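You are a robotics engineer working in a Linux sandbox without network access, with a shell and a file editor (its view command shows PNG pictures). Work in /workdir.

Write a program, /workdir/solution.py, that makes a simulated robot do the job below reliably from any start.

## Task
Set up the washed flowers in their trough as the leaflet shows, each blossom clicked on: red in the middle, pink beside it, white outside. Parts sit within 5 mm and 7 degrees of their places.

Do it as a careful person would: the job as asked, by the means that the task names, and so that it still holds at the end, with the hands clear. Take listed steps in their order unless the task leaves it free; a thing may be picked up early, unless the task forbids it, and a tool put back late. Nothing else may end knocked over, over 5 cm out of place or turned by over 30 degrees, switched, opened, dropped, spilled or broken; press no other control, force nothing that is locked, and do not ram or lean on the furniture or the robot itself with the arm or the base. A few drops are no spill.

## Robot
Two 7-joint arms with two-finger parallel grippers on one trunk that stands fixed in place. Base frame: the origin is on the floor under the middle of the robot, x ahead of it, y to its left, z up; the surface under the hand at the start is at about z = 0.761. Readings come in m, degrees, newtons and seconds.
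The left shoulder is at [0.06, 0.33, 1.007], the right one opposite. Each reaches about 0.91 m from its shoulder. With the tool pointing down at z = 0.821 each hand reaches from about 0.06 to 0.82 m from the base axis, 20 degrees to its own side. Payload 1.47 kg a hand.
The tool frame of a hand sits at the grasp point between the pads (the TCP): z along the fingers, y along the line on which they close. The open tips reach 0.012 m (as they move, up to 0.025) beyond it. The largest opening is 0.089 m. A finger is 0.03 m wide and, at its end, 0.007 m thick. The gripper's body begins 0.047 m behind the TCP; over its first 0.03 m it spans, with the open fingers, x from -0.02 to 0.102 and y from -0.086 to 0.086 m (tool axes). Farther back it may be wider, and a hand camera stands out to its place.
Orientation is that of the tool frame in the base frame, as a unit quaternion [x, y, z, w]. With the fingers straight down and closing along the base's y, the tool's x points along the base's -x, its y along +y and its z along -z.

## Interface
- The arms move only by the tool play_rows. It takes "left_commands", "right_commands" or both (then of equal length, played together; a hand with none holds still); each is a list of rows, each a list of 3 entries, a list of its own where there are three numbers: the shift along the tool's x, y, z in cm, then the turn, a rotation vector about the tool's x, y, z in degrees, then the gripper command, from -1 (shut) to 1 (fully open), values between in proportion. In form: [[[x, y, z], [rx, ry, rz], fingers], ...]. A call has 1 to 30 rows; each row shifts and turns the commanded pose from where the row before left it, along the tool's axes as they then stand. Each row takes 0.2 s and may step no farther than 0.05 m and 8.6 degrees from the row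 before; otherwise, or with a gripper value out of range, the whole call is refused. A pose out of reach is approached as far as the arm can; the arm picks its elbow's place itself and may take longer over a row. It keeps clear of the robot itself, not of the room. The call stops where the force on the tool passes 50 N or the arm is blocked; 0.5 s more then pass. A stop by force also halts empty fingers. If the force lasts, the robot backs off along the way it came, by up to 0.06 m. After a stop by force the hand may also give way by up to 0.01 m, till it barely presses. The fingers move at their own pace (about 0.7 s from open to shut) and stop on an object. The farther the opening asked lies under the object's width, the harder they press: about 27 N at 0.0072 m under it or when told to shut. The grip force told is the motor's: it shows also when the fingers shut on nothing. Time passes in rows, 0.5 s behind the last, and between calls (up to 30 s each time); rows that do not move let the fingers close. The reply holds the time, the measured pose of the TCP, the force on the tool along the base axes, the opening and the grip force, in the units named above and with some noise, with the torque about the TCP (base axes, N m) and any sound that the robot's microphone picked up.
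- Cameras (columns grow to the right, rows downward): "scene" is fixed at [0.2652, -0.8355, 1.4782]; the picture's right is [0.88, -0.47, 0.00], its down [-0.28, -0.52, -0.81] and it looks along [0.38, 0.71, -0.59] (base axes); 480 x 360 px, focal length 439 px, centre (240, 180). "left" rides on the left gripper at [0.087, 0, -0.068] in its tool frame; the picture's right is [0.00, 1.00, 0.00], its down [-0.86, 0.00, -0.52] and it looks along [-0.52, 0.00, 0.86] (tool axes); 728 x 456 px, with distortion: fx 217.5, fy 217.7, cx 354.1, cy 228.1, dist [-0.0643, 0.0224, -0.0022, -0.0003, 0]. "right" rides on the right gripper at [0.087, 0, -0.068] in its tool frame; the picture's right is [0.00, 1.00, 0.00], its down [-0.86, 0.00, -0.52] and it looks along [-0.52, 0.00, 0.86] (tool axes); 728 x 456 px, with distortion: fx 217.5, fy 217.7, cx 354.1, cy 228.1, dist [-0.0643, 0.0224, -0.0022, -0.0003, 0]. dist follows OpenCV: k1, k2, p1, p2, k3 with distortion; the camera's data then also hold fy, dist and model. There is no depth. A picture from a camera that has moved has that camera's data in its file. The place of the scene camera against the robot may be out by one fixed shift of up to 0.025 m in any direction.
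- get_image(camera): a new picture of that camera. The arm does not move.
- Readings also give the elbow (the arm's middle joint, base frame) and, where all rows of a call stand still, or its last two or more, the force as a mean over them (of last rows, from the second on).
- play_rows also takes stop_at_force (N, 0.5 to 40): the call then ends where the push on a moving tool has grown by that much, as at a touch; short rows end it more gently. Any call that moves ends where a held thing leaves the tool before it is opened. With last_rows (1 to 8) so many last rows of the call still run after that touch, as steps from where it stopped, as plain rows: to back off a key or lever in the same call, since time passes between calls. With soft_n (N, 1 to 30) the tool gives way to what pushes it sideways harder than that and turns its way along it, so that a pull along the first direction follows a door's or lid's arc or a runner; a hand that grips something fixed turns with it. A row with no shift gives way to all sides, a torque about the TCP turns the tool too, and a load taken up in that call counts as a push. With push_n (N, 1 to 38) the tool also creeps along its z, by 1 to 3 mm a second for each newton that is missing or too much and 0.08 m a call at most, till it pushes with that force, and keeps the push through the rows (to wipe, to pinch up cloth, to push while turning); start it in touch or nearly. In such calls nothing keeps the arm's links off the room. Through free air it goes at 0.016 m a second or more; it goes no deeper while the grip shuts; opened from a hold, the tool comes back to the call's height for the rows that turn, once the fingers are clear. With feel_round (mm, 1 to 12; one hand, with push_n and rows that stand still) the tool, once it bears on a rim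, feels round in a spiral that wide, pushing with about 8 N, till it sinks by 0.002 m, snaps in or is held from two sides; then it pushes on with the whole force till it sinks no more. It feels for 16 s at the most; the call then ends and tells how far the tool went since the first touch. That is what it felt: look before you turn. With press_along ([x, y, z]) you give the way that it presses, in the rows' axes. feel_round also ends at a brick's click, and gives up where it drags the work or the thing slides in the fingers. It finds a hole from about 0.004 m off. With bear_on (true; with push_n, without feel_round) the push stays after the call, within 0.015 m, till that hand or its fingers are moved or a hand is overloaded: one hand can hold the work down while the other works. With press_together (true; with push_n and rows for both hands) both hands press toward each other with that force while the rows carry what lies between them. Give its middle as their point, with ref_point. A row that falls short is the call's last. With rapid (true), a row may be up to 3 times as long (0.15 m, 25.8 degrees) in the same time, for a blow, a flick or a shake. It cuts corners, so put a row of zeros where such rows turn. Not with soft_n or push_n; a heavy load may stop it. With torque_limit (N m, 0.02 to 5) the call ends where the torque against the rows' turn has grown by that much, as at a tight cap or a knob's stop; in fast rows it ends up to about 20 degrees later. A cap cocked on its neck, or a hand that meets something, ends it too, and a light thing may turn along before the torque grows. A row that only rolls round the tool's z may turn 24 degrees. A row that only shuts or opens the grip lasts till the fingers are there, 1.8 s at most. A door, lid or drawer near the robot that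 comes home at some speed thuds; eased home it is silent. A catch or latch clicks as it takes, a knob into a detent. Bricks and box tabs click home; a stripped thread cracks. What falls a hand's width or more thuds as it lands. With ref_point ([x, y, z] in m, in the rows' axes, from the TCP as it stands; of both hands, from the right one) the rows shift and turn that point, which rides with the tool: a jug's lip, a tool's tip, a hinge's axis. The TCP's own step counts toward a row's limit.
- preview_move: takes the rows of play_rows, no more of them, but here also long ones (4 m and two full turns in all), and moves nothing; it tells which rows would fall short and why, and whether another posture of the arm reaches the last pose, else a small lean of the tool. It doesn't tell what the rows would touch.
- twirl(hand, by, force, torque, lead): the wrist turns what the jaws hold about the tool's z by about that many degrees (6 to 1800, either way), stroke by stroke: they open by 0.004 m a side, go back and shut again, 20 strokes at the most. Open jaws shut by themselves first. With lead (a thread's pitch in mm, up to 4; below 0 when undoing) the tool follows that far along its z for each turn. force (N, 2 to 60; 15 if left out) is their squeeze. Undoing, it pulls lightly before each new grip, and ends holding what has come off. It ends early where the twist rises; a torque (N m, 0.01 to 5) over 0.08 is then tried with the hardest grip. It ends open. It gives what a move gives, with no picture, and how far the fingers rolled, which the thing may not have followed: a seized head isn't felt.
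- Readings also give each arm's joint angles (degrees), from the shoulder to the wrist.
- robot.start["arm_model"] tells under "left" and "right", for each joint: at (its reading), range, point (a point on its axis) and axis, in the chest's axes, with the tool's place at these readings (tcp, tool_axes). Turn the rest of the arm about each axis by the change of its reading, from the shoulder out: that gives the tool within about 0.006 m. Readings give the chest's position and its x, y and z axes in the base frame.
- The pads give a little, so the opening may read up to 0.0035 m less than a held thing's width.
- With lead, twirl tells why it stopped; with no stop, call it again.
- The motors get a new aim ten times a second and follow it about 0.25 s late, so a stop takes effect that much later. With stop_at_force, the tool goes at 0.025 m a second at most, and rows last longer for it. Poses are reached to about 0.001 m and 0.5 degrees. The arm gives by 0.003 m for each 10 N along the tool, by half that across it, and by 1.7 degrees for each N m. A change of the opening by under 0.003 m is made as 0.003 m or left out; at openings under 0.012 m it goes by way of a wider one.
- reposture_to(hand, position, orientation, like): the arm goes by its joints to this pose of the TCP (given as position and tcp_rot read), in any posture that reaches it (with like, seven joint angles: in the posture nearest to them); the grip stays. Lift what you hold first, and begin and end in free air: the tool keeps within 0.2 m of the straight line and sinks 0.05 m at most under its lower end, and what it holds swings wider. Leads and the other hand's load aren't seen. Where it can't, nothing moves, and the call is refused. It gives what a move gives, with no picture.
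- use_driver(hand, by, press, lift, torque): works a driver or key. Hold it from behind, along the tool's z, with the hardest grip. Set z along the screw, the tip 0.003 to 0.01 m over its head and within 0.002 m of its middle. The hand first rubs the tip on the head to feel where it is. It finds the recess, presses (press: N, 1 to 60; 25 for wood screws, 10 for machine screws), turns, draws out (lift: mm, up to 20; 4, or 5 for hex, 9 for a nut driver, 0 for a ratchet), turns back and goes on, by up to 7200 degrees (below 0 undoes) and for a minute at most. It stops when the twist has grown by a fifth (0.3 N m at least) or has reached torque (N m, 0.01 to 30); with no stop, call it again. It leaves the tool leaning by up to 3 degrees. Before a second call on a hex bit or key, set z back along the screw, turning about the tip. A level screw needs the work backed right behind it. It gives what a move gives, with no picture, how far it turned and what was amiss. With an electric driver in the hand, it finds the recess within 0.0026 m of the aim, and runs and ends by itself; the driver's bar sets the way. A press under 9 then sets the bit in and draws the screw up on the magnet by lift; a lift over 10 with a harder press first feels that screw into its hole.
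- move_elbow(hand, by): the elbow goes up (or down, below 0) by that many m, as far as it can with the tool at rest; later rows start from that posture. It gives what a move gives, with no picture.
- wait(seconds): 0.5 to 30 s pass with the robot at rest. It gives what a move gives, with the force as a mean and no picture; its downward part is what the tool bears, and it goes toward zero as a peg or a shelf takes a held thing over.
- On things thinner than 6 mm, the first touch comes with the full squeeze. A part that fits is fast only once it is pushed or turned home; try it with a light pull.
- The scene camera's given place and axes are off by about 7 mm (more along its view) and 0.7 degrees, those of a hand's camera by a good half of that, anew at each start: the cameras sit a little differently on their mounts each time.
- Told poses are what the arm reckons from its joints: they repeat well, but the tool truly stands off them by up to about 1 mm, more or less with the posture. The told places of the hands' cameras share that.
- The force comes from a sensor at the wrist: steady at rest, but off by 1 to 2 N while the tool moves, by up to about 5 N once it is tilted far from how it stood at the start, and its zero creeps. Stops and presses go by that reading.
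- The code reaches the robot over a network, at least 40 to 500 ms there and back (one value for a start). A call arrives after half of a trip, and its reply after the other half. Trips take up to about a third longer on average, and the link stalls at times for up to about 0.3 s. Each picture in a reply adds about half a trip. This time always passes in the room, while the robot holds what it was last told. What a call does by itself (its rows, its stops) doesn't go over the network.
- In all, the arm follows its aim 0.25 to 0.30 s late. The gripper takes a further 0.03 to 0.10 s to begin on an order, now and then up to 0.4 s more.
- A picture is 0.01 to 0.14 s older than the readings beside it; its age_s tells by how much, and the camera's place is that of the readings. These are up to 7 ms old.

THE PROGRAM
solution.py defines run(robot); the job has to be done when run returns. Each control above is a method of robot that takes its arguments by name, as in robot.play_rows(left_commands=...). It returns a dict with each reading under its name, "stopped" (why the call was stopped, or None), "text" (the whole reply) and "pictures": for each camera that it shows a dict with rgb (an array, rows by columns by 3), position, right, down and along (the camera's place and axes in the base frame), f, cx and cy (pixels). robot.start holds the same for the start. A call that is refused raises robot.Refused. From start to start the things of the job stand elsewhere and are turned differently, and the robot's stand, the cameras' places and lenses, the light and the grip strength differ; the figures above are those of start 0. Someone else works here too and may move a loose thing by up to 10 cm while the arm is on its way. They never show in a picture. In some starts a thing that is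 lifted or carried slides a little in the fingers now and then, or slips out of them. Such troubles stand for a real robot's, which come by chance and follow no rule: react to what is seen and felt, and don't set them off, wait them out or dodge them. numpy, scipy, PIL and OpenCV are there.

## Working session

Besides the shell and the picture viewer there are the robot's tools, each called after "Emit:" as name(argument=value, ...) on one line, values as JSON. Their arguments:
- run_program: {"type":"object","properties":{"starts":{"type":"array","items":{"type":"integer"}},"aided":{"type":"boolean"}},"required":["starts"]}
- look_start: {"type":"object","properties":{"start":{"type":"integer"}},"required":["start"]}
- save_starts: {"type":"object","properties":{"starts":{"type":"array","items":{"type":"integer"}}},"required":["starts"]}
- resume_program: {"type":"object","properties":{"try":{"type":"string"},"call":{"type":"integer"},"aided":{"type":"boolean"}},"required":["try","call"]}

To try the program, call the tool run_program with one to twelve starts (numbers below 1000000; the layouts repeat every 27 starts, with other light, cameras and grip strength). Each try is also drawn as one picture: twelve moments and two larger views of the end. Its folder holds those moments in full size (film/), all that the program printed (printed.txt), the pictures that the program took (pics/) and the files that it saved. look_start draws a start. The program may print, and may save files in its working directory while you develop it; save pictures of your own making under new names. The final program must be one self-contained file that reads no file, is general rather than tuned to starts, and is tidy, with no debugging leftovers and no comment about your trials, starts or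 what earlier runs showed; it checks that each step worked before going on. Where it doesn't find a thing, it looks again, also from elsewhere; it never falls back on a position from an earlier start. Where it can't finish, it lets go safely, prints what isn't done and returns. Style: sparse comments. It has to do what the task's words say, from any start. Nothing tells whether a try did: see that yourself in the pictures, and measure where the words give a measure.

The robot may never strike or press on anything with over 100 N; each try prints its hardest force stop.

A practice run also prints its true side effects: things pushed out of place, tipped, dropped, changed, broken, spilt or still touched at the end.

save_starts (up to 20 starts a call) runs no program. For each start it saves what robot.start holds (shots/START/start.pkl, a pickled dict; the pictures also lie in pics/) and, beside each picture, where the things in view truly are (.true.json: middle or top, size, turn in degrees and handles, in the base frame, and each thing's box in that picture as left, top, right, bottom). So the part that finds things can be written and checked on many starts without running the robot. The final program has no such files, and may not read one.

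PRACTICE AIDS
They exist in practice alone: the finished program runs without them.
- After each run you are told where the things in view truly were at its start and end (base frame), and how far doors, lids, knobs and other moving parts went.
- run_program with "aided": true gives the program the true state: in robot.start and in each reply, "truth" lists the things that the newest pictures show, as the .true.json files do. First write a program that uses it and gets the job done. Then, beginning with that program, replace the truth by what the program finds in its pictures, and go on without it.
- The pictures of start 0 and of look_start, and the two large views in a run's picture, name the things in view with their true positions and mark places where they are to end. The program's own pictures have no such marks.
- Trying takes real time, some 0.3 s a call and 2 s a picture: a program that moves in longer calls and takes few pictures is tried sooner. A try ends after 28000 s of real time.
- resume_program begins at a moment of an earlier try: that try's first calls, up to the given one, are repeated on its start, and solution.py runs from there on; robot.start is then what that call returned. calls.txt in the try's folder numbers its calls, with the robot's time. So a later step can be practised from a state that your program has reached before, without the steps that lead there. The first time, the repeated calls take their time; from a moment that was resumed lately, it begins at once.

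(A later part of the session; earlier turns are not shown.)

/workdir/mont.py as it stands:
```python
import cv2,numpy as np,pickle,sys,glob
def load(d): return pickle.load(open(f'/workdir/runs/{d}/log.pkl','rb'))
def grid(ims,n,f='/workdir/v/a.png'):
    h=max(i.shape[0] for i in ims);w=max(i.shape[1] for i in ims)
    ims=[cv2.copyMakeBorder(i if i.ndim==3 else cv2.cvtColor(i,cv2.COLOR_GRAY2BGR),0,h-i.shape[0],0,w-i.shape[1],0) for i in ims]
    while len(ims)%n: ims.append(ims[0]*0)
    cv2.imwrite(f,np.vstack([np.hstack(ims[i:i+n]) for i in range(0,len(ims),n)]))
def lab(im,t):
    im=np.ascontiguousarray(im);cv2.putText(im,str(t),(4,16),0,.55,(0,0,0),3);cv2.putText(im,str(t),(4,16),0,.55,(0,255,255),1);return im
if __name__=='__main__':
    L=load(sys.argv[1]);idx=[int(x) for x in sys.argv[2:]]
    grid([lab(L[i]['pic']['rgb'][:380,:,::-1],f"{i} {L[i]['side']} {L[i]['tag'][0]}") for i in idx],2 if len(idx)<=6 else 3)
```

```bash
cd /workdir && cat src/30_view.py src/35_calib.py src/50_grips.py
```

```text
# ---------------------------------------------------------------- pictures

def sample(image, pixels, outside=0.0):
    pixels = np.asarray(pixels, np.float32)
    flat = pixels.reshape(-1, 2)
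    padded = np.vstack([flat, np.zeros((-len(flat) % 512, 2), np.float32)]).reshape(-1, 512, 2)
    values = cv2.remap(image, padded, None, cv2.INTER_LINEAR, borderValue=(outside,) * 3)
    return values.reshape(-1, *image.shape[2:])[:len(flat)].reshape(pixels.shape[:-1] + image.shape[2:])


def blurred(image, sigma):
    return cv2.GaussianBlur(np.asarray(image, np.float32), (0, 0), sigma)


def ramp(values, low, high):
    return np.clip((values - low) / (high - low), 0, 1)


class View:
    """One picture of a hand camera."""

    def __init__(self, picture, arm):
        self.arm, self.opening = arm, arm.width
        self.rgb = picture["rgb"].astype(np.float32)
        axes = np.column_stack([picture["right"], picture["down"], picture["along"]])
        self.told = pose(Rotation.from_matrix(axes).as_matrix(), picture["position"])
        self.mount = inverse(arm.frame) @ self.told
        self.hiders = Obstacles()
        self.focal = np.array([picture["f"], picture.get("fy", picture["f"])])
        self.centre = np.array([picture["cx"], picture["cy"]]) - 0.5
        self.distortion = np.array(picture.get("dist", np.zeros(5)), float)

    @property
    def frame(self):
        return self.told @ self.arm.lens_fix

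    @property
    def tool(self):
        return self.told @ inverse(self.arm.mount)

    @property
    def position(self):
        return self.frame[:3, 3]

    def project(self, points):
        local = apply(inverse(self.frame), points)
        x, y = np.moveaxis(np.clip(local[..., :2] / np.maximum(local[..., 2:], 1e-6), -3, 3), -1, 0)
        k1, k2, p1, p2, k3 = self.distortion
        r = x * x + y * y
        gain = 1 + r * (k1 + r * (k2 + r * k3))
        bent = np.stack([x * gain + 2 * p1 * x * y + p2 * (r + 2 * x * x),
                         y * gain + 2 * p2 * x * y + p1 * (r + 2 * y * y)], -1)
        return np.where(r[..., None] < 4.5, bent * self.focal + self.centre, -1e3)

    def bearings(self, pixels):
        flat = (np.asarray(pixels, float).reshape(-1, 1, 2) - self.centre) / self.focal
        flat = cv2.undistortPoints(flat, np.eye(3), self.distortion)[:, 0]
        return unit(np.column_stack([flat, np.ones(len(flat))]))

    def rays(self, pixels):
        return self.bearings(pixels) @ self.frame[:3, :3].T

    def at(self, channel, points, outside=0.0):
        return sample(getattr(self, channel), self.project(points), outside)

    def shows(self, points):
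        return (self.at("clear", points) > 0.99) & ~self.hiders.hide(self.position, points)

    def forget_colours(self):
        for name, member in vars(View).items():
            if isinstance(member, cached_property):
                vars(self).pop(name, None)

    def contrast(self, kind, pixels, normals):
        """How strongly a light, dark, black or green thing ends at the pixels."""
        inside, outside = pixels - normals, pixels + normals
        if kind == "green":
            change = norm(sample(self.logs, inside, np.nan) - sample(self.logs, outside, np.nan), axis=-1)
            return np.nan_to_num(change / 2 * sample(self.stem_like, inside - unit(normals)))
        change = np.nan_to_num(sample(self.light, inside, np.nan) - sample(self.light, outside, np.nan))
        return change * {"light": 1, "dark": -1, "black": -0.25}[kind]

    @cached_property
    def clear(self):
        """One where the picture is not taken up by the camera's own hand."""
        mask = np.ones(self.rgb.shape[:2], np.float32)
        self.blot(mask, moved_balls(self.tool, grown(finger_balls(self.opening), MM)))
        mask[max(0, round(self.project(apply(self.tool, (0.023, 0, -0.045)))[1])):] = 0
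        return mask

    def room(self, farthest):
        """For each pixel, how far the camera sees before a known thing or its own hand."""
        height, width = self.clear.shape
        pixels = np.stack(np.meshgrid(np.arange(1.5, width, 4), np.arange(1.5, height, 4)), -1)
        ranges = self.hiders.ranges(self.position, self.rays(pixels)).reshape(pixels.shape[:2])
        return cv2.resize(np.minimum(ranges, farthest).astype(np.float32), (width, height)) * self.clear

    def blot(self, image, balls):
        for ball, pixel in zip(balls, self.project(balls[:, :3])):
            size = self.focal[0] * ball[3] / max(apply(inverse(self.frame), ball[:3])[2], 0.01)
            cv2.circle(image, (round(pixel[0]), round(pixel[1])), round(size), 0, -1)

    @cached_property
    def light(self):
        return np.log(blurred(self.rgb.mean(2), 0.6) + 25)

    @cached_property
    def logs(self):
        return np.log(blurred(self.rgb, 0.6) / self.arm.tint + 8)

    @cached_property
    def green(self):
        return self.logs @ np.float32([-0.5, 1, -0.5])

    @cached_property
    def lime(self):
        """High on stems and blossom sockets, low on the bluer holder."""
        red, green, blue = np.moveaxis(self.logs, -1, 0)
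        return np.minimum(np.minimum(green - blue, 1.6 * self.green), 5 * (green - red) + 0.3)

    @cached_property
    def stem_like(self):
        return ramp(self.lime, 0.22, 0.42) * ramp(self.warm, -0.15, 0.05)

    @cached_property
    def petal_like(self):
        """High on rosy colours, and on grey that is broken up by folds."""
        folds = blurred(np.abs(blurred(self.light, 0.7) - blurred(self.light, 3)), 2.5)
        grey = ramp(-self.green, -0.1, -0.05) * ramp(-np.abs(self.warm), -0.4, -0.25)
        return np.maximum(ramp(-self.green, 0.1, 0.2), 0.9 * grey * ramp(folds, 0.01, 0.028))

    @cached_property
    def holder_like(self):
        return ramp(blurred(self.green, 1), 0.05, 0.14) * ramp(-blurred(self.warm, 1), -0.35, -0.2)

    @cached_property
    def warm(self):
        return self.logs @ np.float32([1, 0, -1])


def edge(a, b, outward, count):
    """Points of a straight edge, each with its tangent and its outward direction."""
    points = np.linspace(a, b, count)
    return np.stack(np.broadcast_arrays(points, unit(points[-1] - points[0]), unit(outward)), 1)


def moved_edges(frame, edges):
    return edges @ frame[:3, :3].T + np.outer([1, 0, 0], frame[:3, 3])


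class Tracing:
    """The edges of a thing at a guessed frame, as one view would show them."""

    def __init__(self, view, frame, edges, kind):
        self.view, self.frame, self.kind = view, frame, kind
        self.points = apply(inverse(frame), edges[:, 0])
        pixels = view.project(edges[:, 0])
        normals = unit(view.project(edges[:, 0] + MM * edges[:, 1]) - pixels)[:, ::-1] * [1, -1]
        outward = view.project(edges[:, 0] + MM * edges[:, 2]) - pixels
        self.normals = normals * np.sign((outward * normals).sum(1))[:, None]

    def pixels(self, steps):
        return self.view.project(apply(nudged(self.frame, steps), self.points))

    def match(self, steps, width):
        return np.tanh(self.view.contrast(self.kind, self.pixels(steps), width * self.normals).clip(0) / 0.15).sum(-1)

    def find(self, step, reach):
        """Looks across each edge for its true place; returns how far each find is trusted."""
        offsets = np.arange(-reach - 0.5, reach + 0.51, 0.5)
        pixels, normals = self.pixels(step), self.normals[:, None]
        fall = self.view.contrast(self.kind, pixels[:, None] + offsets[:, None] * normals, normals)
        peaks = (fall[:, 1:-1] >= fall[:, :-2]) & (fall[:, 1:-1] >= fall[:, 2:])
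        best = 1 + (peaks * fall[:, 1:-1] * (1 - 0.5 * (offsets[1:-1] / reach) ** 2)).argmax(1)
        before, peak, after = (fall[np.arange(len(best)), best + i] for i in (-1, 0, 1))
        fine = np.clip((after - before) / np.maximum(2 * (2 * peak - before - after), 1e-9), -1, 1)
        self.found = pixels + (offsets[best] + fine / 2)[:, None] * self.normals
        return ((peak > 0.04) & (peak >= before) & (peak >= after)) * np.minimum(1, peak / 0.15)

    def misses(self, steps):
        return ((self.pixels(steps) - self.found) * self.normals).sum(-1)


def fit_tracings(tracings, spread, reaches=(3, 2, 1.5)):
    """The step, of about `spread` at most, that fits the tracings best, and the share of each that fits."""
    spread, random = np.maximum(spread, 1e-3), np.random.default_rng(0)
    count, steps = sum(len(t.points) for t in tracings), np.zeros((12, 6))
    for scale, width in ((1, 2.5), (0.5, 2.5), (0.25, 2), (0.12, 1.5), (0.06, 1.2)):
        steps = np.vstack([steps, np.repeat(steps, 45, 0) + scale * spread * random.normal(size=(540, 6))])
        scores = sum(t.match(steps, width) for t in tracings) / count - 0.006 * ((steps / spread) ** 2).sum(1)
        steps = steps[np.argsort(-scores)[:12]]
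    step, prior = steps[0], np.diag(spread ** -2)
    for reach in reaches:
        trusts = [t.find(step, reach) for t in tracings]
        miss = np.hstack([t.misses(step) for t in tracings])
        slope = (np.hstack([t.misses(step + 0.01 * np.eye(6)) for t in tracings]) - miss).T / 0.01
        trust, change = np.hstack(trusts) * (np.abs(slope).max(1) < 100), np.zeros(6)
        for scale in (1, 0.6, 0.4, 0.4):
            weighted = slope.T * trust / (1 + ((miss + slope @ change) / max(1, scale * reach)) ** 2) ** 2
            change = -np.linalg.solve(weighted @ slope + prior, weighted @ miss + prior @ step)
        step = step + change
    return step, [(np.abs(t.misses(step)) < 1.2) & (trust > 0) for t, trust in zip(tracings, trusts)]


class Fit:
    """A thing's pose refined against its outline in several views.

    `support` is the share of the outline that fits, and `views` are those that bear it out."""

    def __init__(self, guess, outline, views, kind, spread, pivot=0.0, hiders=Obstacles()):
        centre, tracings = raised(guess, pivot), []
        for view in views:
            edges = outline(guess, view)
            if len(edges):
                edges = edges[view.shows(edges[:, 0]) & ~hiders.hide(view.position, edges[:, 0])]
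            if len(edges) >= 6:
                tracings.append(Tracing(view, centre, edges, kind))
        step, seen = fit_tracings(tracings, spread) if tracings else (np.zeros(6), [])
        self.frame = raised(nudged(centre, step), -pivot)
        self.support = np.hstack(seen + [False]).mean()
        self.views = [t.view for t, fits in zip(tracings, seen) if fits.mean() > 0.4 and fits.sum() >= 6]


def pinned_down(*fits):
    """Whether two views from different sides bear out all the fits."""
    frame = fits[0].frame
    sights = [unit(across(view.position - frame[:3, 3], frame[:3, 2]))
              for view in fits[0].views if all(view in fit.views for fit in fits)]
    return any(abs(a @ b) < 0.87 for a, b in combinations(sights, 2))


# ---------------------------------------------------------------- camera calibration

def finger_outline(opening):
    tip, half, edges = tip_reach(opening) / MM, opening / 2 / MM, []
    for side in (-1, 1):
        pad, back = side * (half + 0.3), side * (half + 6.65)
        edges += [edge((16, back, tip - 4), (16, back, tip - 13), side * Y, 6),
                  edge((14.7, pad + side * 2.4, tip - 1.35), (14.7, pad + side * 4.7, tip - 1.35), X + Z, 4),
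                  edge((10, pad, tip - 1.1), (-10, pad, tip - 1.1), -side * Y, 10),
                  edge((-14.7, pad, tip - 6), (-14.7, pad, tip - 30), -side * Y, 10)]
    return np.vstack(edges) * [[MM], [1], [1]]


def matched_bearings(views):
    sift, features, pairs = cv2.SIFT_create(1200, contrastThreshold=0.012), [], []
    for view in views:
        points, marks = sift.detectAndCompute(view.rgb.mean(2).astype(np.uint8), view.clear.astype(np.uint8))
        if len(points) > 10:
            features.append((view, view.bearings([np.subtract(p.pt, 0.25) for p in points]), marks))
    for (first, a, marks_a), (second, b, marks_b) in combinations(features, 2):
        matches = [(m.queryIdx, m.trainIdx) for m, rival in cv2.BFMatcher().knnMatch(marks_a, marks_b, k=2)
                   if m.distance < 0.8 * rival.distance]
        if len(matches) > 5 and norm(first.position - second.position) > 0.03:
            i, j = np.transpose(matches)
            pairs.append((first, a[i], second, b[j]))
    return pairs


def calibrate(arm, views):
    """Finds how the camera sits on its mount: its place from the fingers, its turn from the scene."""
    mount = arm.mount
    arm.lens_fix = np.eye(4)
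    step, seen = fit_tracings([Tracing(view, view.frame, moved_edges(view.tool, finger_outline(view.opening)), "black")
                               for view in views if view.opening > 0.015], [4, 4, 8, 0.3, 0.3, 0.3], (12, 6, 3, 2))
    if np.hstack(seen).mean() < 0.6:
        raise Setback(f"the {arm.side} camera does not show its fingers clearly")
    arm.lens_fix = inverse(nudged(np.eye(4), step))
    pivot = pose(position=apply(inverse(mount @ arm.lens_fix), (0.005, 0, 0.008)))
    pairs = matched_bearings(views)

    def turned(twist):
        return arm.lens_fix @ nudged(pivot, [0, 0, 0, *twist]) @ inverse(pivot)

    def misses(twist):
        fix, out = turned(twist), []
        for first, a, second, b in pairs:
            one, two = first.told @ fix, second.told @ fix
            a, b, base = a @ one[:3, :3].T, b @ two[:3, :3].T, unit(two[:3, 3] - one[:3, 3])
            out.append(first.focal[0] * (np.cross(base, a) * b).sum(1)
                       / np.hypot(norm(np.cross(base, a), axis=1), norm(np.cross(base, b), axis=1)))
        return np.concatenate(out + [2 * twist])

    twist = np.zeros(3)
    for gate, scale in ((5, 1.5), (2, 0.5)):
        near = np.abs(misses(twist)) < gate
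        twist = least_squares(lambda t: misses(t)[near], twist, loss="cauchy", f_scale=scale).x
    arm.lens_fix = turned(twist)


def balance(arm, views, bench):
    """Takes the grey board as the camera's neutral colour."""
    spots = apply(bench, [(x, y, 0) for x in np.linspace(-0.17, 0.05, 15) for y in np.linspace(-0.36, 0.36, 45)])
    colours = np.vstack([view.at("rgb", spots)[view.at("clear", spots) > 0.99] for view in views]) + 1
    arm.tint = np.median(colours / colours.mean(1, keepdims=True), 0).astype(np.float32)
    for view in views:
        view.forget_colours()


# ---------------------------------------------------------------- grips

def grip_frame(tilt, height, beyond, size, roll=0):
    """A tool frame in a part's frame. The tool leans by `tilt` from the part's axis, crosses it
    `height` millimetres up, and the finger tips end `beyond` millimetres past it."""
    rotation = turn(Y, -tilt) @ DOWN @ turn(Z, roll)
    return pose(rotation, height * MM * Z + (beyond * MM - tip_reach(size)) * rotation[:, 2])


class Part:
    """A piece of the set.

    `styles` are the ways to hold it for fitting and `rough_styles` those for moving it aside; each is
    a cost and its variants (cost, grip frame). `rests` are ways to put it on the board, `marks` the
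    points that a camera should see, and `rises` the angles over its cross plane to see them from."""
    spins, lead = range(0, 360, 15), 0.06

    def __init__(self, frame):
        self.frame = frame

    @property
    def balls(self):
        return moved_balls(self.frame, self.shape)

    def shown_in(self, view):
        fit = self.refit([view])
        return bool(fit.views) and norm(np.diff([view.project(apply(frame, self.marks))
                                                 for frame in (self.frame, fit.frame)], axis=0), axis=-1).min() < 7

    def lies_under(self, stem):
        offsets = along(stem.frame, *range(0, 161, 4))[:, None] - self.balls[:, :3]
        return ((norm(offsets[..., :2], axis=-1) < self.balls[:, 3]) & (offsets[..., 2] > 4 * MM)).any()


class Holder(Part):
    name, shape, spins = "holder", HOLDER_BALLS, (0, 180)
    size, widths, opening = 0.015, (0.011, 0.019), 0.028
    marks, rises = np.vstack([MOUTHS, MOUTHS * [1, 1.2, 0.1]]), (45, 60)
    styles = [(abs(roll - 90) / 90, [(0, grip_frame(0, 76, 20, 0.015, roll))]) for roll in range(0, 180, 30)]
    rough_styles = styles
    rests = [flat_pose(0, 0, 0, yaw) for yaw in (0, 20, -20)]

    def refit(self, views):
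        return Fit(self.frame, holder_outline, views, "dark", [5, 5, 2, 0.5, 0.5, 3])


class Stem(Part):
    name, shape, spins, lead = "stem", STEM_BALLS, range(0, 360, 10), 0.04
    size, widths, opening = 0.008, (0.004, 0.0115), 0.018
    marks, rises = np.outer([0, 15, 30, 45, 60, 150, 160], MM * Z), (-15, 25)
    styles = [(abs(tilt - 62) / 20, [(abs(height - 55) / 15 + (7 - beyond) / 3, grip_frame(tilt, height, beyond, 0.008))
                                     for height in (55, 60, 46, 37) for beyond in (7, 5, 3.5)])
              for tilt in (62, 74, 50)]
    rough_styles = [(abs(tilt - 90) / 30, [(abs(height - 55) / 60 + (6 - beyond) / 3,
                                            grip_frame(tilt, height, beyond, 0.008, roll))
                                           for height in (55, 40, 25, 10, 156) for beyond in (6, 3)])
                    for tilt in (90, 68, 112, 50, 130) for roll in (0, 180)]
    rests = [flat_pose(0, 0, 0.015, yaw) @ raised(pose(turn(Y, 83)), -STEM_LENGTH / 2)
             for yaw in (90, -90, 60, -60, 120, -120)]

    def refit(self, views):
        return Fit(self.frame, stem_outline, views, "green", [3, 3, 8, 2, 2, 0], STEM_LENGTH / 2)


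class Blossom(Part):
    shape, lead = BLOSSOM_BALLS, 0.03
    size, widths, opening = 0.040, (0.022, 0.052), 0.060
    marks, rises = np.outer([2, 6, 10, 30], MM * Z), (-15, 25)
    styles = [(tilt / 25, [(0, grip_frame(tilt, 27, 10, 0.040, roll))]) for tilt in (0, 15, 28, 40, 52) for roll in (0, 180)]
    rough_styles = styles + [(3, [(0, grip_frame(tilt, 27, 6, 0.040, roll))]) for tilt in (80, 105, 125) for roll in (0, 180)]
    rests = [np.eye(4)] + [flat_pose(0, 0, 0.016, yaw) @ pose(turn(Y, 70)) for yaw in (0, 90, 180, 270)]

    def __init__(self, frame, colour):
        super().__init__(frame)
        self.colour, self.name = colour, f"{colour} blossom"

    def refit(self, views):
        guess = blossom_near(along(self.frame, HEAD_HEIGHT / MM), {view: view.room(0.5) for view in views}, 4 * MM)[1]
        lean = 0 if guess[2, 2] > 0.99 else 8
        return Fit(guess, socket_outline, views, "green", [3, 3, 3, lean, lean, 0], 6 * MM)

    def shown_in(self, view):
        return (view.at("petal_like", petal_spots(self.frame, 8, 14, 19)).mean() > 0.35
                and (petal_colour(self.frame, [view]) == "white") == (self.colour == "white"))


class Reach:
    """A tool frame, the frame from which it is approached, and the posture there."""

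    def __init__(self, cost=np.inf, tool=None, hover=None, joints=None, grip=None):
        self.cost, self.tool, self.hover, self.joints, self.grip = cost, tool, hover, joints, grip


def best_reach(arm, part, frame, variants, world, lead=None):
    """The best of the grips on the part at this frame, at any turn about its axis.

    The hand comes along its own z, or with `lead` along the part's axis."""
    grips = np.array([grip for _, grip in variants])
    tools = np.array([frame @ pose(turn(Z, spin)) @ grips for spin in part.spins])
    tools = tools[tools[:, 0, 2, 2] < -0.05]
    if not len(tools):
        return Reach()
    hand = np.vstack([finger_balls(part.opening), grown(BODY_BALLS, 4 * MM)])
    swept = np.vstack([finger_balls(part.size), hand, hand - [0, 0, 0.025, 0]])
    gaps = np.array([world.gap(moved_balls(row, swept)) for row in tools]) / MM
    costs = np.where(gaps > 0.8, np.maximum(0, 3 - gaps) / 2, np.inf) + [cost for cost, _ in variants]
    rows = np.flatnonzero(np.isfinite(costs.min(1)))
    if not len(rows):
        return Reach()
    chosen = costs[rows].argmin(1)
    tools, costs = tools[rows, chosen], costs[rows, chosen]
    hovers = np.array([shifted(tool, -0.05 * tool[:3, 2] if lead is None else lead * frame[:3, 2]) for tool in tools])
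    joints, strain = arm.reachable(hovers, world, 2 * MM, part.size if lead else part.opening)
    costs = costs + strain + arm.kinematics.solve(tools, joints, 10)[1] / 2
    costs = costs + np.maximum(0, 0.015 - world.gap(moved_balls(tools, hand[hand[:, 2] < -0.01]))) * 60
    best = costs.argmin()
    return Reach(costs[best], tools[best], hovers[best], joints[best], grips[chosen[best]])


class Plan:
    """How an arm takes a part and where it brings it: to its seat, or else aside."""

    def __init__(self, cost=np.inf, part=None, arm=None, pick=None, put=None):
        self.cost, self.part, self.arm, self.pick, self.put = cost, part, arm, pick, put
        self.aside = False


def cheapest(options):
    return min(options, key=lambda option: option.cost, default=Plan())
```

```bash
cd /workdir && cat src/40_parts.py dev_log.py n.sh off.py
```

```text
# ---------------------------------------------------------------- shapes of the parts
# The bench frame lies on the board under the trough's middle: x away from the robot, y along the trough.

TROUGH = np.array([27, 92, 45]) * MM
RACKS = [(np.array([15, 265, 15]) * MM, np.array([14, 79, 15]) * MM),
         (np.array([-60, 265, 15]) * MM, np.array([14, 46.5, 15]) * MM)]
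PEGS = np.array([(5, -170, 5), (5, -250, 5), (5, -330, 5), (-85, -210, 5), (-85, -290, 5)]) * MM
PLATE = np.array([21, 86, 8]) * MM
MOUTHS = np.array([(0, 0, 76), (0, 34.6, 66), (0, -34.6, 66), (0, 68.3, 55.2), (0, -68.3, 55.2)]) * MM
TUBE_AXES = np.array([turn(X, -lean) @ Z for lean in (0, 11.3, -11.3, 22.6, -22.6)])
TUBE_RADIUS, BORE_RADIUS, BORE_DEPTH = 7.5 * MM, 4.6 * MM, 40 * MM
STEM_LENGTH, STEM_RADIUS, PIN_LENGTH, PIN_RADIUS = 160 * MM, 4 * MM, 10 * MM, 2.8 * MM
SOCKET_RADIUS, HEAD_HEIGHT, LYING_TILT = 6.2 * MM, 27 * MM, 53


def ring(centre, axis, radius, count, outward=1):
    frame = axis_pose(centre, axis)
    angles = np.linspace(0, 2 * np.pi, count, endpoint=False)
    radial = np.column_stack([np.cos(angles), np.sin(angles), 0 * angles])
    return moved_edges(frame, np.stack([radius * radial, np.cross(Z, radial), outward * radial], 1))


def rod_sides(a, b, radius, view, count):
    side = unit(np.cross(b - a, a - view.position))
    return np.vstack([edge(a + s * radius * side, b + s * radius * side, s * side, count) for s in (-1, 1)])


def rod_end(end, outward, radius, view, arc=35, count=5):
    """The part of a rod's end that stands out against what lies behind it."""
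    sight = unit(end - view.position)
    front = unit(across(sight, outward)) * (-1 if sight @ outward > 0 else 1)
    angles = np.radians(np.linspace(-arc, arc, count))[:, None]
    radial = np.cos(angles) * front + np.sin(angles) * np.cross(outward, front)
    return np.stack([end + radius * radial, np.cross(outward, radial), np.tile(outward, (count, 1))], 1)


def top_edges(centre, half, view, inset=0.0):
    """A box's top edges on the sides turned from the camera, or with `inset` its inner rim on the others."""
    edges = []
    for out, run in ((X, Y), (-X, Y), (Y, X), (-Y, X)):
        middle = centre + half[2] * Z + (np.abs(out) @ half - inset) * out
        length = half @ run - 8 * MM
        if inset or (middle - view) @ out > 0:
            edges.append(edge(middle - length * run, middle + length * run, -out if inset else out,
                              int(length / (6 * MM)) + 5))
    return edges


def along(part, *millimetres):
    """Points on the axis of a stem or blossom, measured from its lower end."""
    return np.squeeze(part[:3, 3] + MM * np.array(millimetres, float)[:, None] * part[:3, 2])


STEM_BALLS = np.vstack([balls_along(3 * MM * Z, 157 * MM * Z, 4.5 * MM, 28),
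                        MM * np.array([(0, 0, 82, 8), (0, 0, 93, 12), (0, 0, 106, 16), (0, 0, 118, 18),
                                       (0, 0, 128, 16)])])
HOLDER_BALLS = np.vstack([balls_along(m - 5 * MM * a, m - m[2] / a[2] * a * 0.85, 8 * MM, 7)
                          for m, a in zip(MOUTHS, TUBE_AXES)]
                         + [balls_along((x, -0.082, 0.004), (x, 0.082, 0.004), 6 * MM, 21)
                            for x in (-0.017, -0.006, 0.006, 0.017)])
BLOSSOM_BALLS = np.vstack([MM * np.array([(0, 0, 6, 7), (0, 0, 25, 14)]),
                           np.column_stack([ring(27 * MM * Z, Z, 14 * MM, 10)[:, 0], np.full(10, 10 * MM)])])


def trough_outline(bench, view):
    eye, half = apply(inverse(bench), view.position), TROUGH * [1, 1, 0.5]
    return moved_edges(bench, np.vstack(top_edges(half[2] * Z, half, eye) + top_edges(half[2] * Z, half, eye, 4.6 * MM)))


def holder_outline(holder, view):
    eye, half = apply(inverse(holder), view.position), PLATE * [1, 1, 0.5]
    plate = top_edges(half[2] * Z, half, eye)
    for out, run in ((X, Y), (-X, Y), (Y, X), (-Y, X)):
        if (eye - out * half) @ out > 0:
            length = run * (half - 5 * MM)
            plate.append(edge(out * half - length, out * half + length, -Z, 10))
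    sides, bores = [moved_edges(holder, np.vstack(plate))], []
    for mouth, axis in zip(apply(holder, MOUTHS), TUBE_AXES @ holder[:3, :3].T):
        sides += [rod_sides(mouth - 30 * MM * axis, mouth - 2 * MM * axis, TUBE_RADIUS, view, 7),
                  rod_end(mouth, axis, TUBE_RADIUS, view)]
        if unit(view.position - mouth) @ axis > 0.4:
            bores.append(ring(mouth, axis, BORE_RADIUS, 10))
    sides = np.vstack(sides)
    beside = sides[:, 0] + 3.5 * MM * unit(across(sides[:, 2], unit(sides[:, 0] - view.position)))
    free = Obstacles(balls=[moved_balls(holder, HOLDER_BALLS)]).ranges(view.position, unit(beside - view.position)) > 2
    return np.vstack([sides[free], *bores])


def foot_outline(stem, view, top=64):
    return np.vstack([rod_sides(*along(stem, 2, top), STEM_RADIUS, view, 14),
                      rod_end(stem[:3, 3], -stem[:3, 2], STEM_RADIUS, view)])


def pin_outline(stem, view):
    return np.vstack([rod_sides(*along(stem, 141, 148), STEM_RADIUS, view, 4),
                      rod_sides(*along(stem, 152, 158), PIN_RADIUS, view, 5),
                      rod_end(along(stem, 160), stem[:3, 2], PIN_RADIUS, view)])


def stem_outline(stem, view):
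    return np.vstack([foot_outline(stem, view), pin_outline(stem, view)])


def socket_outline(blossom, view):
    edges = np.vstack([rod_sides(*along(blossom, 1, 10.5), SOCKET_RADIUS, view, 7),
                       rod_end(blossom[:3, 3], -blossom[:3, 2], SOCKET_RADIUS, view, 60, 9)])
    points = apply(inverse(blossom), edges[:, 0])
    sights = apply(inverse(blossom), view.position) - points
    at_petals = points + sights * ((24 * MM - points[:, 2]) / np.maximum(sights[:, 2], 1e-6))[:, None]
    return edges[norm(at_petals[:, :2], axis=1) > 24 * MM]


# ---------------------------------------------------------------- finding the parts

def plan_grid(frame, x_range, y_range, z, step):
    x, y = np.meshgrid(np.arange(*x_range, step), np.arange(*y_range, step), indexing="ij")
    return apply(frame, np.stack([x, y, np.full_like(x, z)], -1))


def pooled(views, channel, points, unseen=0.0):
    """A channel's mean at the points over the views that show them."""
    total, count = 1e-3 * unseen, 1e-3
    for view in views:
        pixels = view.project(points)
        clear = sample(view.clear, pixels)
        total, count = total + clear * sample(getattr(view, channel), pixels), count + clear
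    return total / count


def best_placing(layers, yaws, step):
    """Slides weighted point patterns over maps; gives the best score, its cell and its yaw."""
    best = (-np.inf, None, None)
    for yaw in yaws:
        score = 0
        for image, points, weight in layers:
            cells = np.round(points @ turn(Z, yaw).T / step).astype(int)[:, :2]
            size = np.abs(cells).max(0)
            kernel = np.zeros(2 * size + 1, np.float32)
            np.add.at(kernel, tuple((cells + size).T), weight / len(cells))
            score = score + cv2.filter2D(image.astype(np.float32), -1, kernel, borderType=cv2.BORDER_REPLICATE)
        if score.max() > best[0]:
            best = (score.max(), np.unravel_index(score.argmax(), score.shape), yaw)
    return best


def border(centre, half, grow):
    corners = centre + (half + grow) * np.array([(1, 1, 0), (1, -1, 0), (-1, -1, 0), (-1, 1, 0), (1, 1, 0)])
    return np.vstack([np.linspace(a, b, int(norm(b - a) / (2 * MM)) + 1) for a, b in zip(corners, corners[1:])])


def find_bench(view, surface):
    """A rough bench frame, from the trough's bright rim and the two wooden racks."""
    step = 2.5 * MM
    grid = plan_grid(np.eye(4), (0.3, 0.95), (-0.45, 0.7), surface + 0.048, step)
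    light, warm = view.at("light", grid, 4.5), view.at("warm", grid - 0.016 * Z)
    wood = ramp(warm - np.median(warm), 0.1, 0.45)
    layers = [(light, border(0, TROUGH, -2 * MM), 1), (light, border(0, TROUGH, 8 * MM), -1)]
    for centre, half in RACKS:
        layers += [(wood, border(centre, half, -7 * MM), 1), (wood, border(centre, half, 15 * MM), -1)]
    score, cell, yaw = best_placing(layers, np.arange(-30, 31, 2), step)
    return flat_pose(*grid[cell][:2], surface + 0.008, yaw) if score > 0.8 else None


def find_holder(views, bench):
    """The holder standing on the board, or None."""
    step = 2 * MM

    def layer(z):
        return plan_grid(bench, (-0.24, 0.12), (-0.45, 0.5), z, step)

    grid = layer(PLATE[2])
    plate = pooled(views, "holder_like", grid)
    layers = [(plate, border(0, PLATE, -4 * MM), 0.6), (plate, border(0, PLATE, 5 * MM), -0.6)]
    layers += [(pooled(views, "holder_like", layer(mouth[2] - 5 * MM)), mouth * [(1, 1, 0), (1, -1, 0)], 0.13)
               for mouth in MOUTHS[::2]]
    score, cell, yaw = best_placing(layers, np.arange(-90, 90, 2), step)
    return pose(bench[:3, :3] @ turn(Z, yaw), grid[cell] - PLATE[2] * Z) if score > 0.35 else None


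def sighted(view, room, channel, points):
    """A channel's values at the points, and whether the view has room to see them."""
    pixels = view.project(points)
    return sample(getattr(view, channel), pixels), sample(room, pixels) > norm(points - view.position, axis=-1) - 4 * MM


def stem_scores(middles, axes, rooms):
    """How well stems at these places would explain the pictures."""
    core, bare, leafy, ends = np.linspace(3, 157, 20), [5, 20, 35, 50, 65, 155], [100, 110, 120], [-4, -9, 164, 169]
    sides = np.repeat([0, 1, -1, 1, -1, 0], [20, 6, 6, 3, 3, 4]) * 7.5 * MM
    heights = np.concatenate([core, bare, bare, leafy, leafy, ends]) * MM - STEM_LENGTH / 2
    weights = np.repeat([1 / 20, -0.4 / 12, 0.15 / 6, -0.3 / 4], [20, 12, 6, 4])
    total, count = 0, 1e-3
    for view, room in rooms.items():
        side = unit(np.cross(axes, middles - view.position))
        points = middles[:, None] + heights[:, None] * axes[:, None] + sides[:, None] * side[:, None]
        value, seen = sighted(view, room, "stem_like", points)
        seen = seen * np.where(weights > 0, 0.7 + value / 2, 1.2 - value / 2)
        total, count = total + seen * value, count + seen
    return (total / np.maximum(count, 2)) @ weights


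def polish(score, places, axes, rounds, shift, lean, tries=24):
    """Random search that improves several guesses of a place and an axis at once."""
    random, count = np.random.default_rng(0), len(places)
    for scale in np.geomspace(1, 0.15, rounds):
        noise = scale * random.normal(size=(count, tries, 7)) * (np.arange(tries) > 0)[:, None]
        new_places = places[:, None] + shift * (noise[..., :3] + 2 * noise[..., 6:] * axes[:, None])
        new_axes = unit(axes[:, None] + lean * noise[..., 3:6])
        scores = score(new_places.reshape(-1, 3), new_axes.reshape(-1, 3)).reshape(count, tries)
        best = np.arange(count), scores.argmax(1)
        places, axes = new_places[best], new_axes[best]
    return places, axes, scores[best]


def cloud_of(channel, rooms, floor, heights):
    """The points over a floor grid at which most views find the channel high."""
    cloud = []
    for z in heights:
        points, hits, count = floor.reshape(-1, 3) + z * Z, 0, 0
        for view, room in rooms.items():
            value, seen = sighted(view, room, channel, points)
            hits, count = hits + seen * value, count + seen
        cloud.append(points[(hits > 1.4) & (hits > 0.62 * count)])
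    return np.vstack(cloud)


def off_axis(points, part, low, high):
    """The distance of points from a stretch of a part's axis, given in millimetres."""
    local = apply(inverse(part), points)
    return norm(local - np.clip(local[..., 2:], low * MM, high * MM) * Z, axis=-1)


def same_stem(a, b):
    return (off_axis(along(a, *range(0, 161, 8)), b, 0, 160) < 9 * MM).mean() > 0.45


def stem_guesses(rooms, cloud, random):
    """Stems that would run through the cloud, each with its score."""
    def score(middles, axes):
        return stem_scores(middles, axes, rooms)

    a, b = cloud[random.integers(len(cloud), size=(2, 40000))]
    fitting = np.flatnonzero(np.abs(norm(b - a, axis=1) - 0.1) < 0.06)[:2500]
    if len(fitting) < 10:
        return []
    a, b = a[fitting], b[fitting]
    axes = unit(b - a)
    middles = (a + b) / 2 + axes * ((STEM_LENGTH - norm(b - a, axis=1)) * random.uniform(-0.5, 0.5, len(a)))[:, None]
    scores, picks = score(middles, axes), []
    for _ in range(6):
        best = scores.argmax()
        picks.append(best)
        scores[(norm(middles - middles[best], axis=1) < 0.015) & (np.abs(axes @ axes[best]) > 0.97)] = -1
    middles, axes, scores = polish(score, np.vstack([middles[picks]] * 2), np.vstack([axes[picks], -axes[picks]]),
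                                   16, 3 * MM, 0.05)
    return [(scores[i], axis_pose(middles[i] - STEM_LENGTH / 2 * axes[i], axes[i])) for i in np.argsort(-scores)]


def find_stems(rooms, cloud, most):
    """Finds the surest stem and blots it out of the rooms, then the next surest."""
    random, stems = np.random.default_rng(0), []
    for _ in range(most + 2):
        if len(stems) == most or len(cloud) < 15:
            break
        for score, guess in stem_guesses(rooms, cloud, random)[:4]:
            if score < 0.6:
                return stems
            fit = Fit(guess, stem_outline, rooms, "green", [2, 2, 8, 2, 2, 0], STEM_LENGTH / 2)
            stem = fit.frame
            if fit.support > 0.5 and not any(same_stem(stem, other) for other in stems):
                stems.append(stem)
                cloud = cloud[off_axis(cloud, stem, 0, 160) > 8 * MM]
                for view, room in rooms.items():
                    view.blot(room, moved_balls(stem, STEM_BALLS))
                break
    return stems


def blossom_scores(heads, axes, rooms):
    """How well blossoms at these places would explain the pictures."""
    first = unit(np.cross(axes, [0.6, 0.79, 0.1]))
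    angles = np.linspace(0, 4 * np.pi, 12, endpoint=False)[:, None]
    radii, weights = np.repeat([13 * MM, 33 * MM], 6)[:, None], np.repeat([1 / 6, -0.3 / 6], 6)
    petals = heads[:, None] + radii * (np.cos(angles) * first[:, None] + np.sin(angles) * np.cross(axes, first)[:, None])
    petal, petal_count, socket, socket_count = 0, 0, 0, 0
    for view, room in rooms.items():
        value, seen = sighted(view, room, "petal_like", petals)
        petal, petal_count = petal + seen * value, petal_count + seen
        feet = heads - (HEAD_HEIGHT - 3 * MM) * axes
        sights = unit(view.position - feet)
        value, seen = sighted(view, room, "stem_like", feet + 4 * MM * unit(across(sights, axes)))
        seen = seen * ramp(-(sights * axes).sum(1), -0.74, -0.62)
        socket, socket_count = socket + seen * value, socket_count + seen
    return (petal / np.maximum(petal_count, 2)) @ weights + socket / np.maximum(socket_count, 2)


def blossom_near(spot, rooms, scatter):
    """The likeliest blossom with its head near the spot, and its score."""
    def score(heads, axes):
        return blossom_scores(heads, axes, rooms) + 0.1 * ramp(axes[:, 2], 0.95, 1)

    rests = [Z] * 8 + [-Z] * 2 + [turn(Z, heading) @ turn(Y, LYING_TILT) @ Z for heading in range(0, 360, 20)]
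    axes = np.repeat(rests, 40, 0)
    heads = spot + np.random.default_rng(0).normal(size=axes.shape) * scatter
    best = np.argsort(-score(heads, axes))[:5]
    heads, axes, scores = polish(score, heads[best], axes[best], 8, 2 * MM, 0.1)
    best = scores.argmax()
    axis = Z if axes[best, 2] > 0.96 else axes[best]
    return scores[best], axis_pose(heads[best] - HEAD_HEIGHT * axes[best], axis)


def find_blossoms(rooms, floor, world):
    """Places over the floor grid that look like blossoms, each with its score."""
    grid, hits, count = floor + 0.022 * Z, 0, 0
    for view, room in rooms.items():
        value, seen = sighted(view, room, "petal_like", grid)
        hits, count = hits + seen * value, count + seen
    likeness = blurred(hits / np.maximum(count, 2.5), 2)
    peaks = (likeness == ndimage.maximum_filter(likeness, 7)) & (likeness > 0.5)
    spots = grid[peaks][np.argsort(-likeness[peaks])]
    spots = spots[world.gaps(np.insert(spots, 3, 10 * MM, axis=1)) > 0]
    return [blossom_near(spot, rooms, 6 * MM) for spot in spots[:16]]


def petal_spots(blossom, *radii):
    return apply(blossom, np.vstack([ring(HEAD_HEIGHT * Z, Z, radius * MM, 12)[:, 0] for radius in radii]))


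def petal_colour(blossom, views):
    spots = petal_spots(blossom, 5, 12)
    colours = np.vstack([view.at("rgb", spots)[view.shows(spots)] / view.arm.tint for view in views]) + 2
    redness = np.median(np.log(colours[:, 0] / colours[:, 1])) if len(colours) else 0.0
    return "red" if redness > 0.9 else "pink" if redness > 0.27 else "white"


import pickle as _pickle, time as _time, traceback as _tb
_LOG = []
_say = print
_NOTES = []
def print(*a, **k):
    line = " ".join(str(x) for x in a)
    with open("notes.txt", "a") as f: f.write(line + "\n")
    if not line.startswith((" ","Done")): _NOTES.append(line)
def _logged_look(self, *a, **k):
    import sys
    reply = self.robot.get_image(camera=self.side)
    pic = reply["pictures"][self.side]
    f = sys._getframe(1); tag = []; job = None
    while f:
        tag.append(f.f_code.co_name); job = job or (f.f_locals.get("self") if isinstance(f.f_locals.get("self"), Job) else None); f = f.f_back
    extra = job and dict(held={a.side:(a.held.name,a.load) for a in job.arms if a.held},bench=job.bench, holder=job.holder and job.holder.frame, loose=[(type(p).__name__, p.frame, getattr(p,'colour',None)) for p in job.loose],
                         planted={k: p.frame for k, p in job.planted.items()}, crowned={k: p.frame for k, p in job.crowned.items()})
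    _LOG.append(dict(side=self.side, pic=pic, fix=self.lens_fix.copy(), tint=self.tint.copy(), tag=tag[:5], truth=reply.get("truth"), extra=extra,
                     readings={k: v for k, v in self.readings.items() if k not in ("pictures", "truth", "text")}))
    print(f"  [{len(_LOG)-1}{self.side[0]} {self.readings['clock']:.0f}]")
    view = View(pic, self); self.mounts.append(view.mount); view.index = len(_LOG) - 1
    return view
Arm.look = _logged_look
_FITS = []
def _f(x): return "[" + " ".join("%.1f" % v for v in np.ravel(x)) + "]"
def _err(A, B): return _f(np.r_[step_between(A, B)] * [1e3, 1e3, 1e3, 1, 1, 1])
def _wrap(cls, name, after):
    old = getattr(cls, name)
    def new(self, *a, **k):
        r = old(self, *a, **k); after(self, r, *a, **k); return r
    setattr(cls, name, new)
def _fit(self, r, guess, outline, views, kind, spread, pivot=0, hiders=None):
    name = getattr(outline, "__name__", "foot_")[:-8] or "foot"; views = list(views)
    _FITS.append(dict(name=name, guess=guess, frame=self.frame, views=[v.index for v in views], good=[v.index for v in self.views], spread=spread, pivot=pivot))
    if len(views) < 7: print(f"  fit{len(_FITS)-1} {name} {_err(raised(guess, pivot), raised(self.frame, pivot))} {self.support:.2f} {','.join(str(v.index) + ('' if v in self.views else 'x') for v in views)}")
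_wrap(Fit, "__init__", _fit)
_note = Arm.note
def _noted(self, reply, off):
    if reply["stopped"] or reply.get("heard"): print("  stop", self.side[0], reply["clock"], str(reply["stopped"]).split("; the comm")[0].replace("the force on the tool changed by as much as was asked", "touch")[:150], reply.get("heard", ""), reply[self.side + "_width"])
    _note(self, reply, off)
Arm.note = _noted
_wrap(Job, "lower", lambda s, r, *a: print("  lower", round(r * 1e3, 1)))
_wrap(Job, "take", lambda s, r, arm, part, pick: print("  took", arm.side, part.name, arm.width, "tilt", round(angle(pick.grip[:3, 2], -Z)), "tip", _f(apply(pick.grip, (0, 0, tip_reach(part.size))) * 1e3)))
_wrap(Job, "choose", lambda s, r, *a: print("  choose", r.part.name, _f(apply(inverse(s.bench), along(r.part.frame, 0, 160 if r.part.name == "stem" else 27)) * 1e3), r.arm.side, "ASIDE" * r.aside, _f([r.cost, r.pick.cost, r.put.cost])))
def _stock(s, r, views):
    T = {(t["name"], tuple(t["centre"])): t for v in views for t in _LOG[v.index]["truth"] or []}.values()
    def off(p):
        c = along(p.frame, {"stem": 80, "holder": 38}.get(p.name, 19)); d = [norm(c - t["centre"]) for t in T if t["name"].endswith(p.name)]
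        return round(min(d) * 1e3) if d else (apply(inverse(s.bench), c)[:2] * 1e3).round().astype(int).tolist()
    print("  stock", " ".join(f"{p.name[0]}{off(p)}" for p in s.loose))
_wrap(Job, "take_stock", _stock)
_run = run
def run(robot):
    t = _time.time(); c = _time.process_time()
    try:
        _run(robot)
    except Exception:
        print("CRASH " + _tb.format_exc()[-600:])
    finally:
        _pickle.dump(_LOG, open("log.pkl", "wb")); _pickle.dump(_FITS, open("fits.pkl", "wb"))
        _say("\n".join(_NOTES)[-700:])
        _say("real", round(_time.time() - t), "cpu", round(_time.process_time() - c), "views", len(_LOG))
#!/bin/bash
# n.sh RUN [from-pattern] [lines]
awk '/^  \[/{printf "%s",substr($0,3);next}{print}' /workdir/runs/$1/notes.txt | sed -n "/${2:-.}/,\$p" | head -${3:-60} | cut -c1-230
import glob,pickle,sys,time
from mont import *
for f in sorted(glob.glob('/workdir/src/*.py')): exec(compile(open(f).read(),f,'exec'))
DBG=[]
def DEBUG(*a): DBG.append(a)
np.set_printoptions(suppress=True,precision=2,linewidth=170)
class FakeArm(Arm):
    def __init__(s,side): s.side=side;s.mounts=[];s.lens_fix=np.eye(4);s.load=np.zeros((0,4));s.tint=np.ones(3,np.float32)
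def views(d,usefix=True):
    arms={s:FakeArm(s) for s in('left','right')};V=[]
    for e in load(d):
        a=arms[e['side']];a.readings=e['readings']
        if usefix: a.lens_fix=e['fix']
        if 'tint' in e: a.tint=e['tint']
        v=View(e['pic'],a);a.mounts.append(v.mount);v.index=len(V);v.truth=e['truth'];v.tag=e['tag'];v.rd=e['readings'];v.extra=e.get('extra');V.append(v)
    return V
def truths(V):
    return list({(t['name'],tuple(t['centre'])):t for v in V for t in v.truth}.values())
RUNS=['005_start0','005_start4']+[f'006_start{s}' for s in [1,3,6,7,8,10,16,18,23,24,26]]
def zoom(v,box,k,gamma=.7):
    im=v.rgb[box[1]:box[3],box[0]:box[2],::-1]
    im=cv2.resize((255*(np.clip(im,0,255)/255)**gamma).astype(np.uint8),None,fx=k,fy=k,interpolation=cv2.INTER_CUBIC)
    def draw(P,c=(0,0,255),line=False,r=1):
        uv=(v.project(np.asarray(P).reshape(-1,3))-box[:2]+.5)*k-.5
        if line: cv2.polylines(im,[(uv*16).astype(np.int32)],False,c,1,cv2.LINE_AA,4)
        else:
            for p in uv: cv2.circle(im,(int(p[0]*16),int(p[1]*16)),16*r,c,-1,cv2.LINE_AA,4)
    return im,draw
def around(v,P,w,h,k,gamma=.7):
    u=v.project(np.asarray(P));x=int(np.clip(u[0]-w//2,0,728-w));y=int(np.clip(u[1]-h//2,0,456-h))
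    return zoom(v,(x,y,x+w,y+h),k,gamma)

def cviews(d):
    V=views(d);C=pickle.load(open('/workdir/cal.pkl','rb'))
    for v in V: v.arm.lens_fix=C[d,v.arm.side]
    tr=[t for t in truths(V) if t['name']=='flower trough'][0]
    B=flat_pose(*tr['centre'][:2],(tr['foot_top_z'][0]+tr['centre'][2]-.0225)/2,tr['yaw']+90)
    for side in('left','right'):
        W=[v for v in V if v.arm.side==side];balance(W[0].arm,W,B)
    return V,B
def ortho(v,F,ur,vr,res):
    a,b=np.meshgrid(np.arange(ur[0],ur[1],res)*MM,np.arange(vr[0],vr[1],res)*MM)
    im=v.at('rgb',apply(F,np.stack([a,b,0*a],-1)))[...,::-1]
    im=np.ascontiguousarray((255*(im/255)**.7).astype(np.uint8))
    for x in range(ur[0],ur[1],10):
        for y in range(vr[0],vr[1],10):
            cv2.circle(im,(round((x-ur[0])/res),round((y-vr[0])/res)),2 if x%50==0 and y%50==0 else 1,(0,0,255) if x==0 or y==0 else (255,0,0),-1)
    return im
class FakeRobot:
    class Refused(Exception): pass
    def __init__(s,n): s.start=pickle.load(open(f'/workdir/shots/{n%27}/start.pkl','rb'))
def job_at(d,v):
    J=Job(FakeRobot(int(d.split('start')[1])));x=v.extra;J.left.readings.update(v.rd)
    J.bench=x['bench'];J.holder=None if x['holder'] is None else Holder(x['holder'])
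    J.loose=[(Blossom(f,c) if c else globals()[k](f)) for k,f,c in x['loose']];J.planted={k:Stem(f) for k,f in x['planted'].items()};J.crowned={k:Blossom(f) for k,f in x['crowned'].items()}
    return J
```

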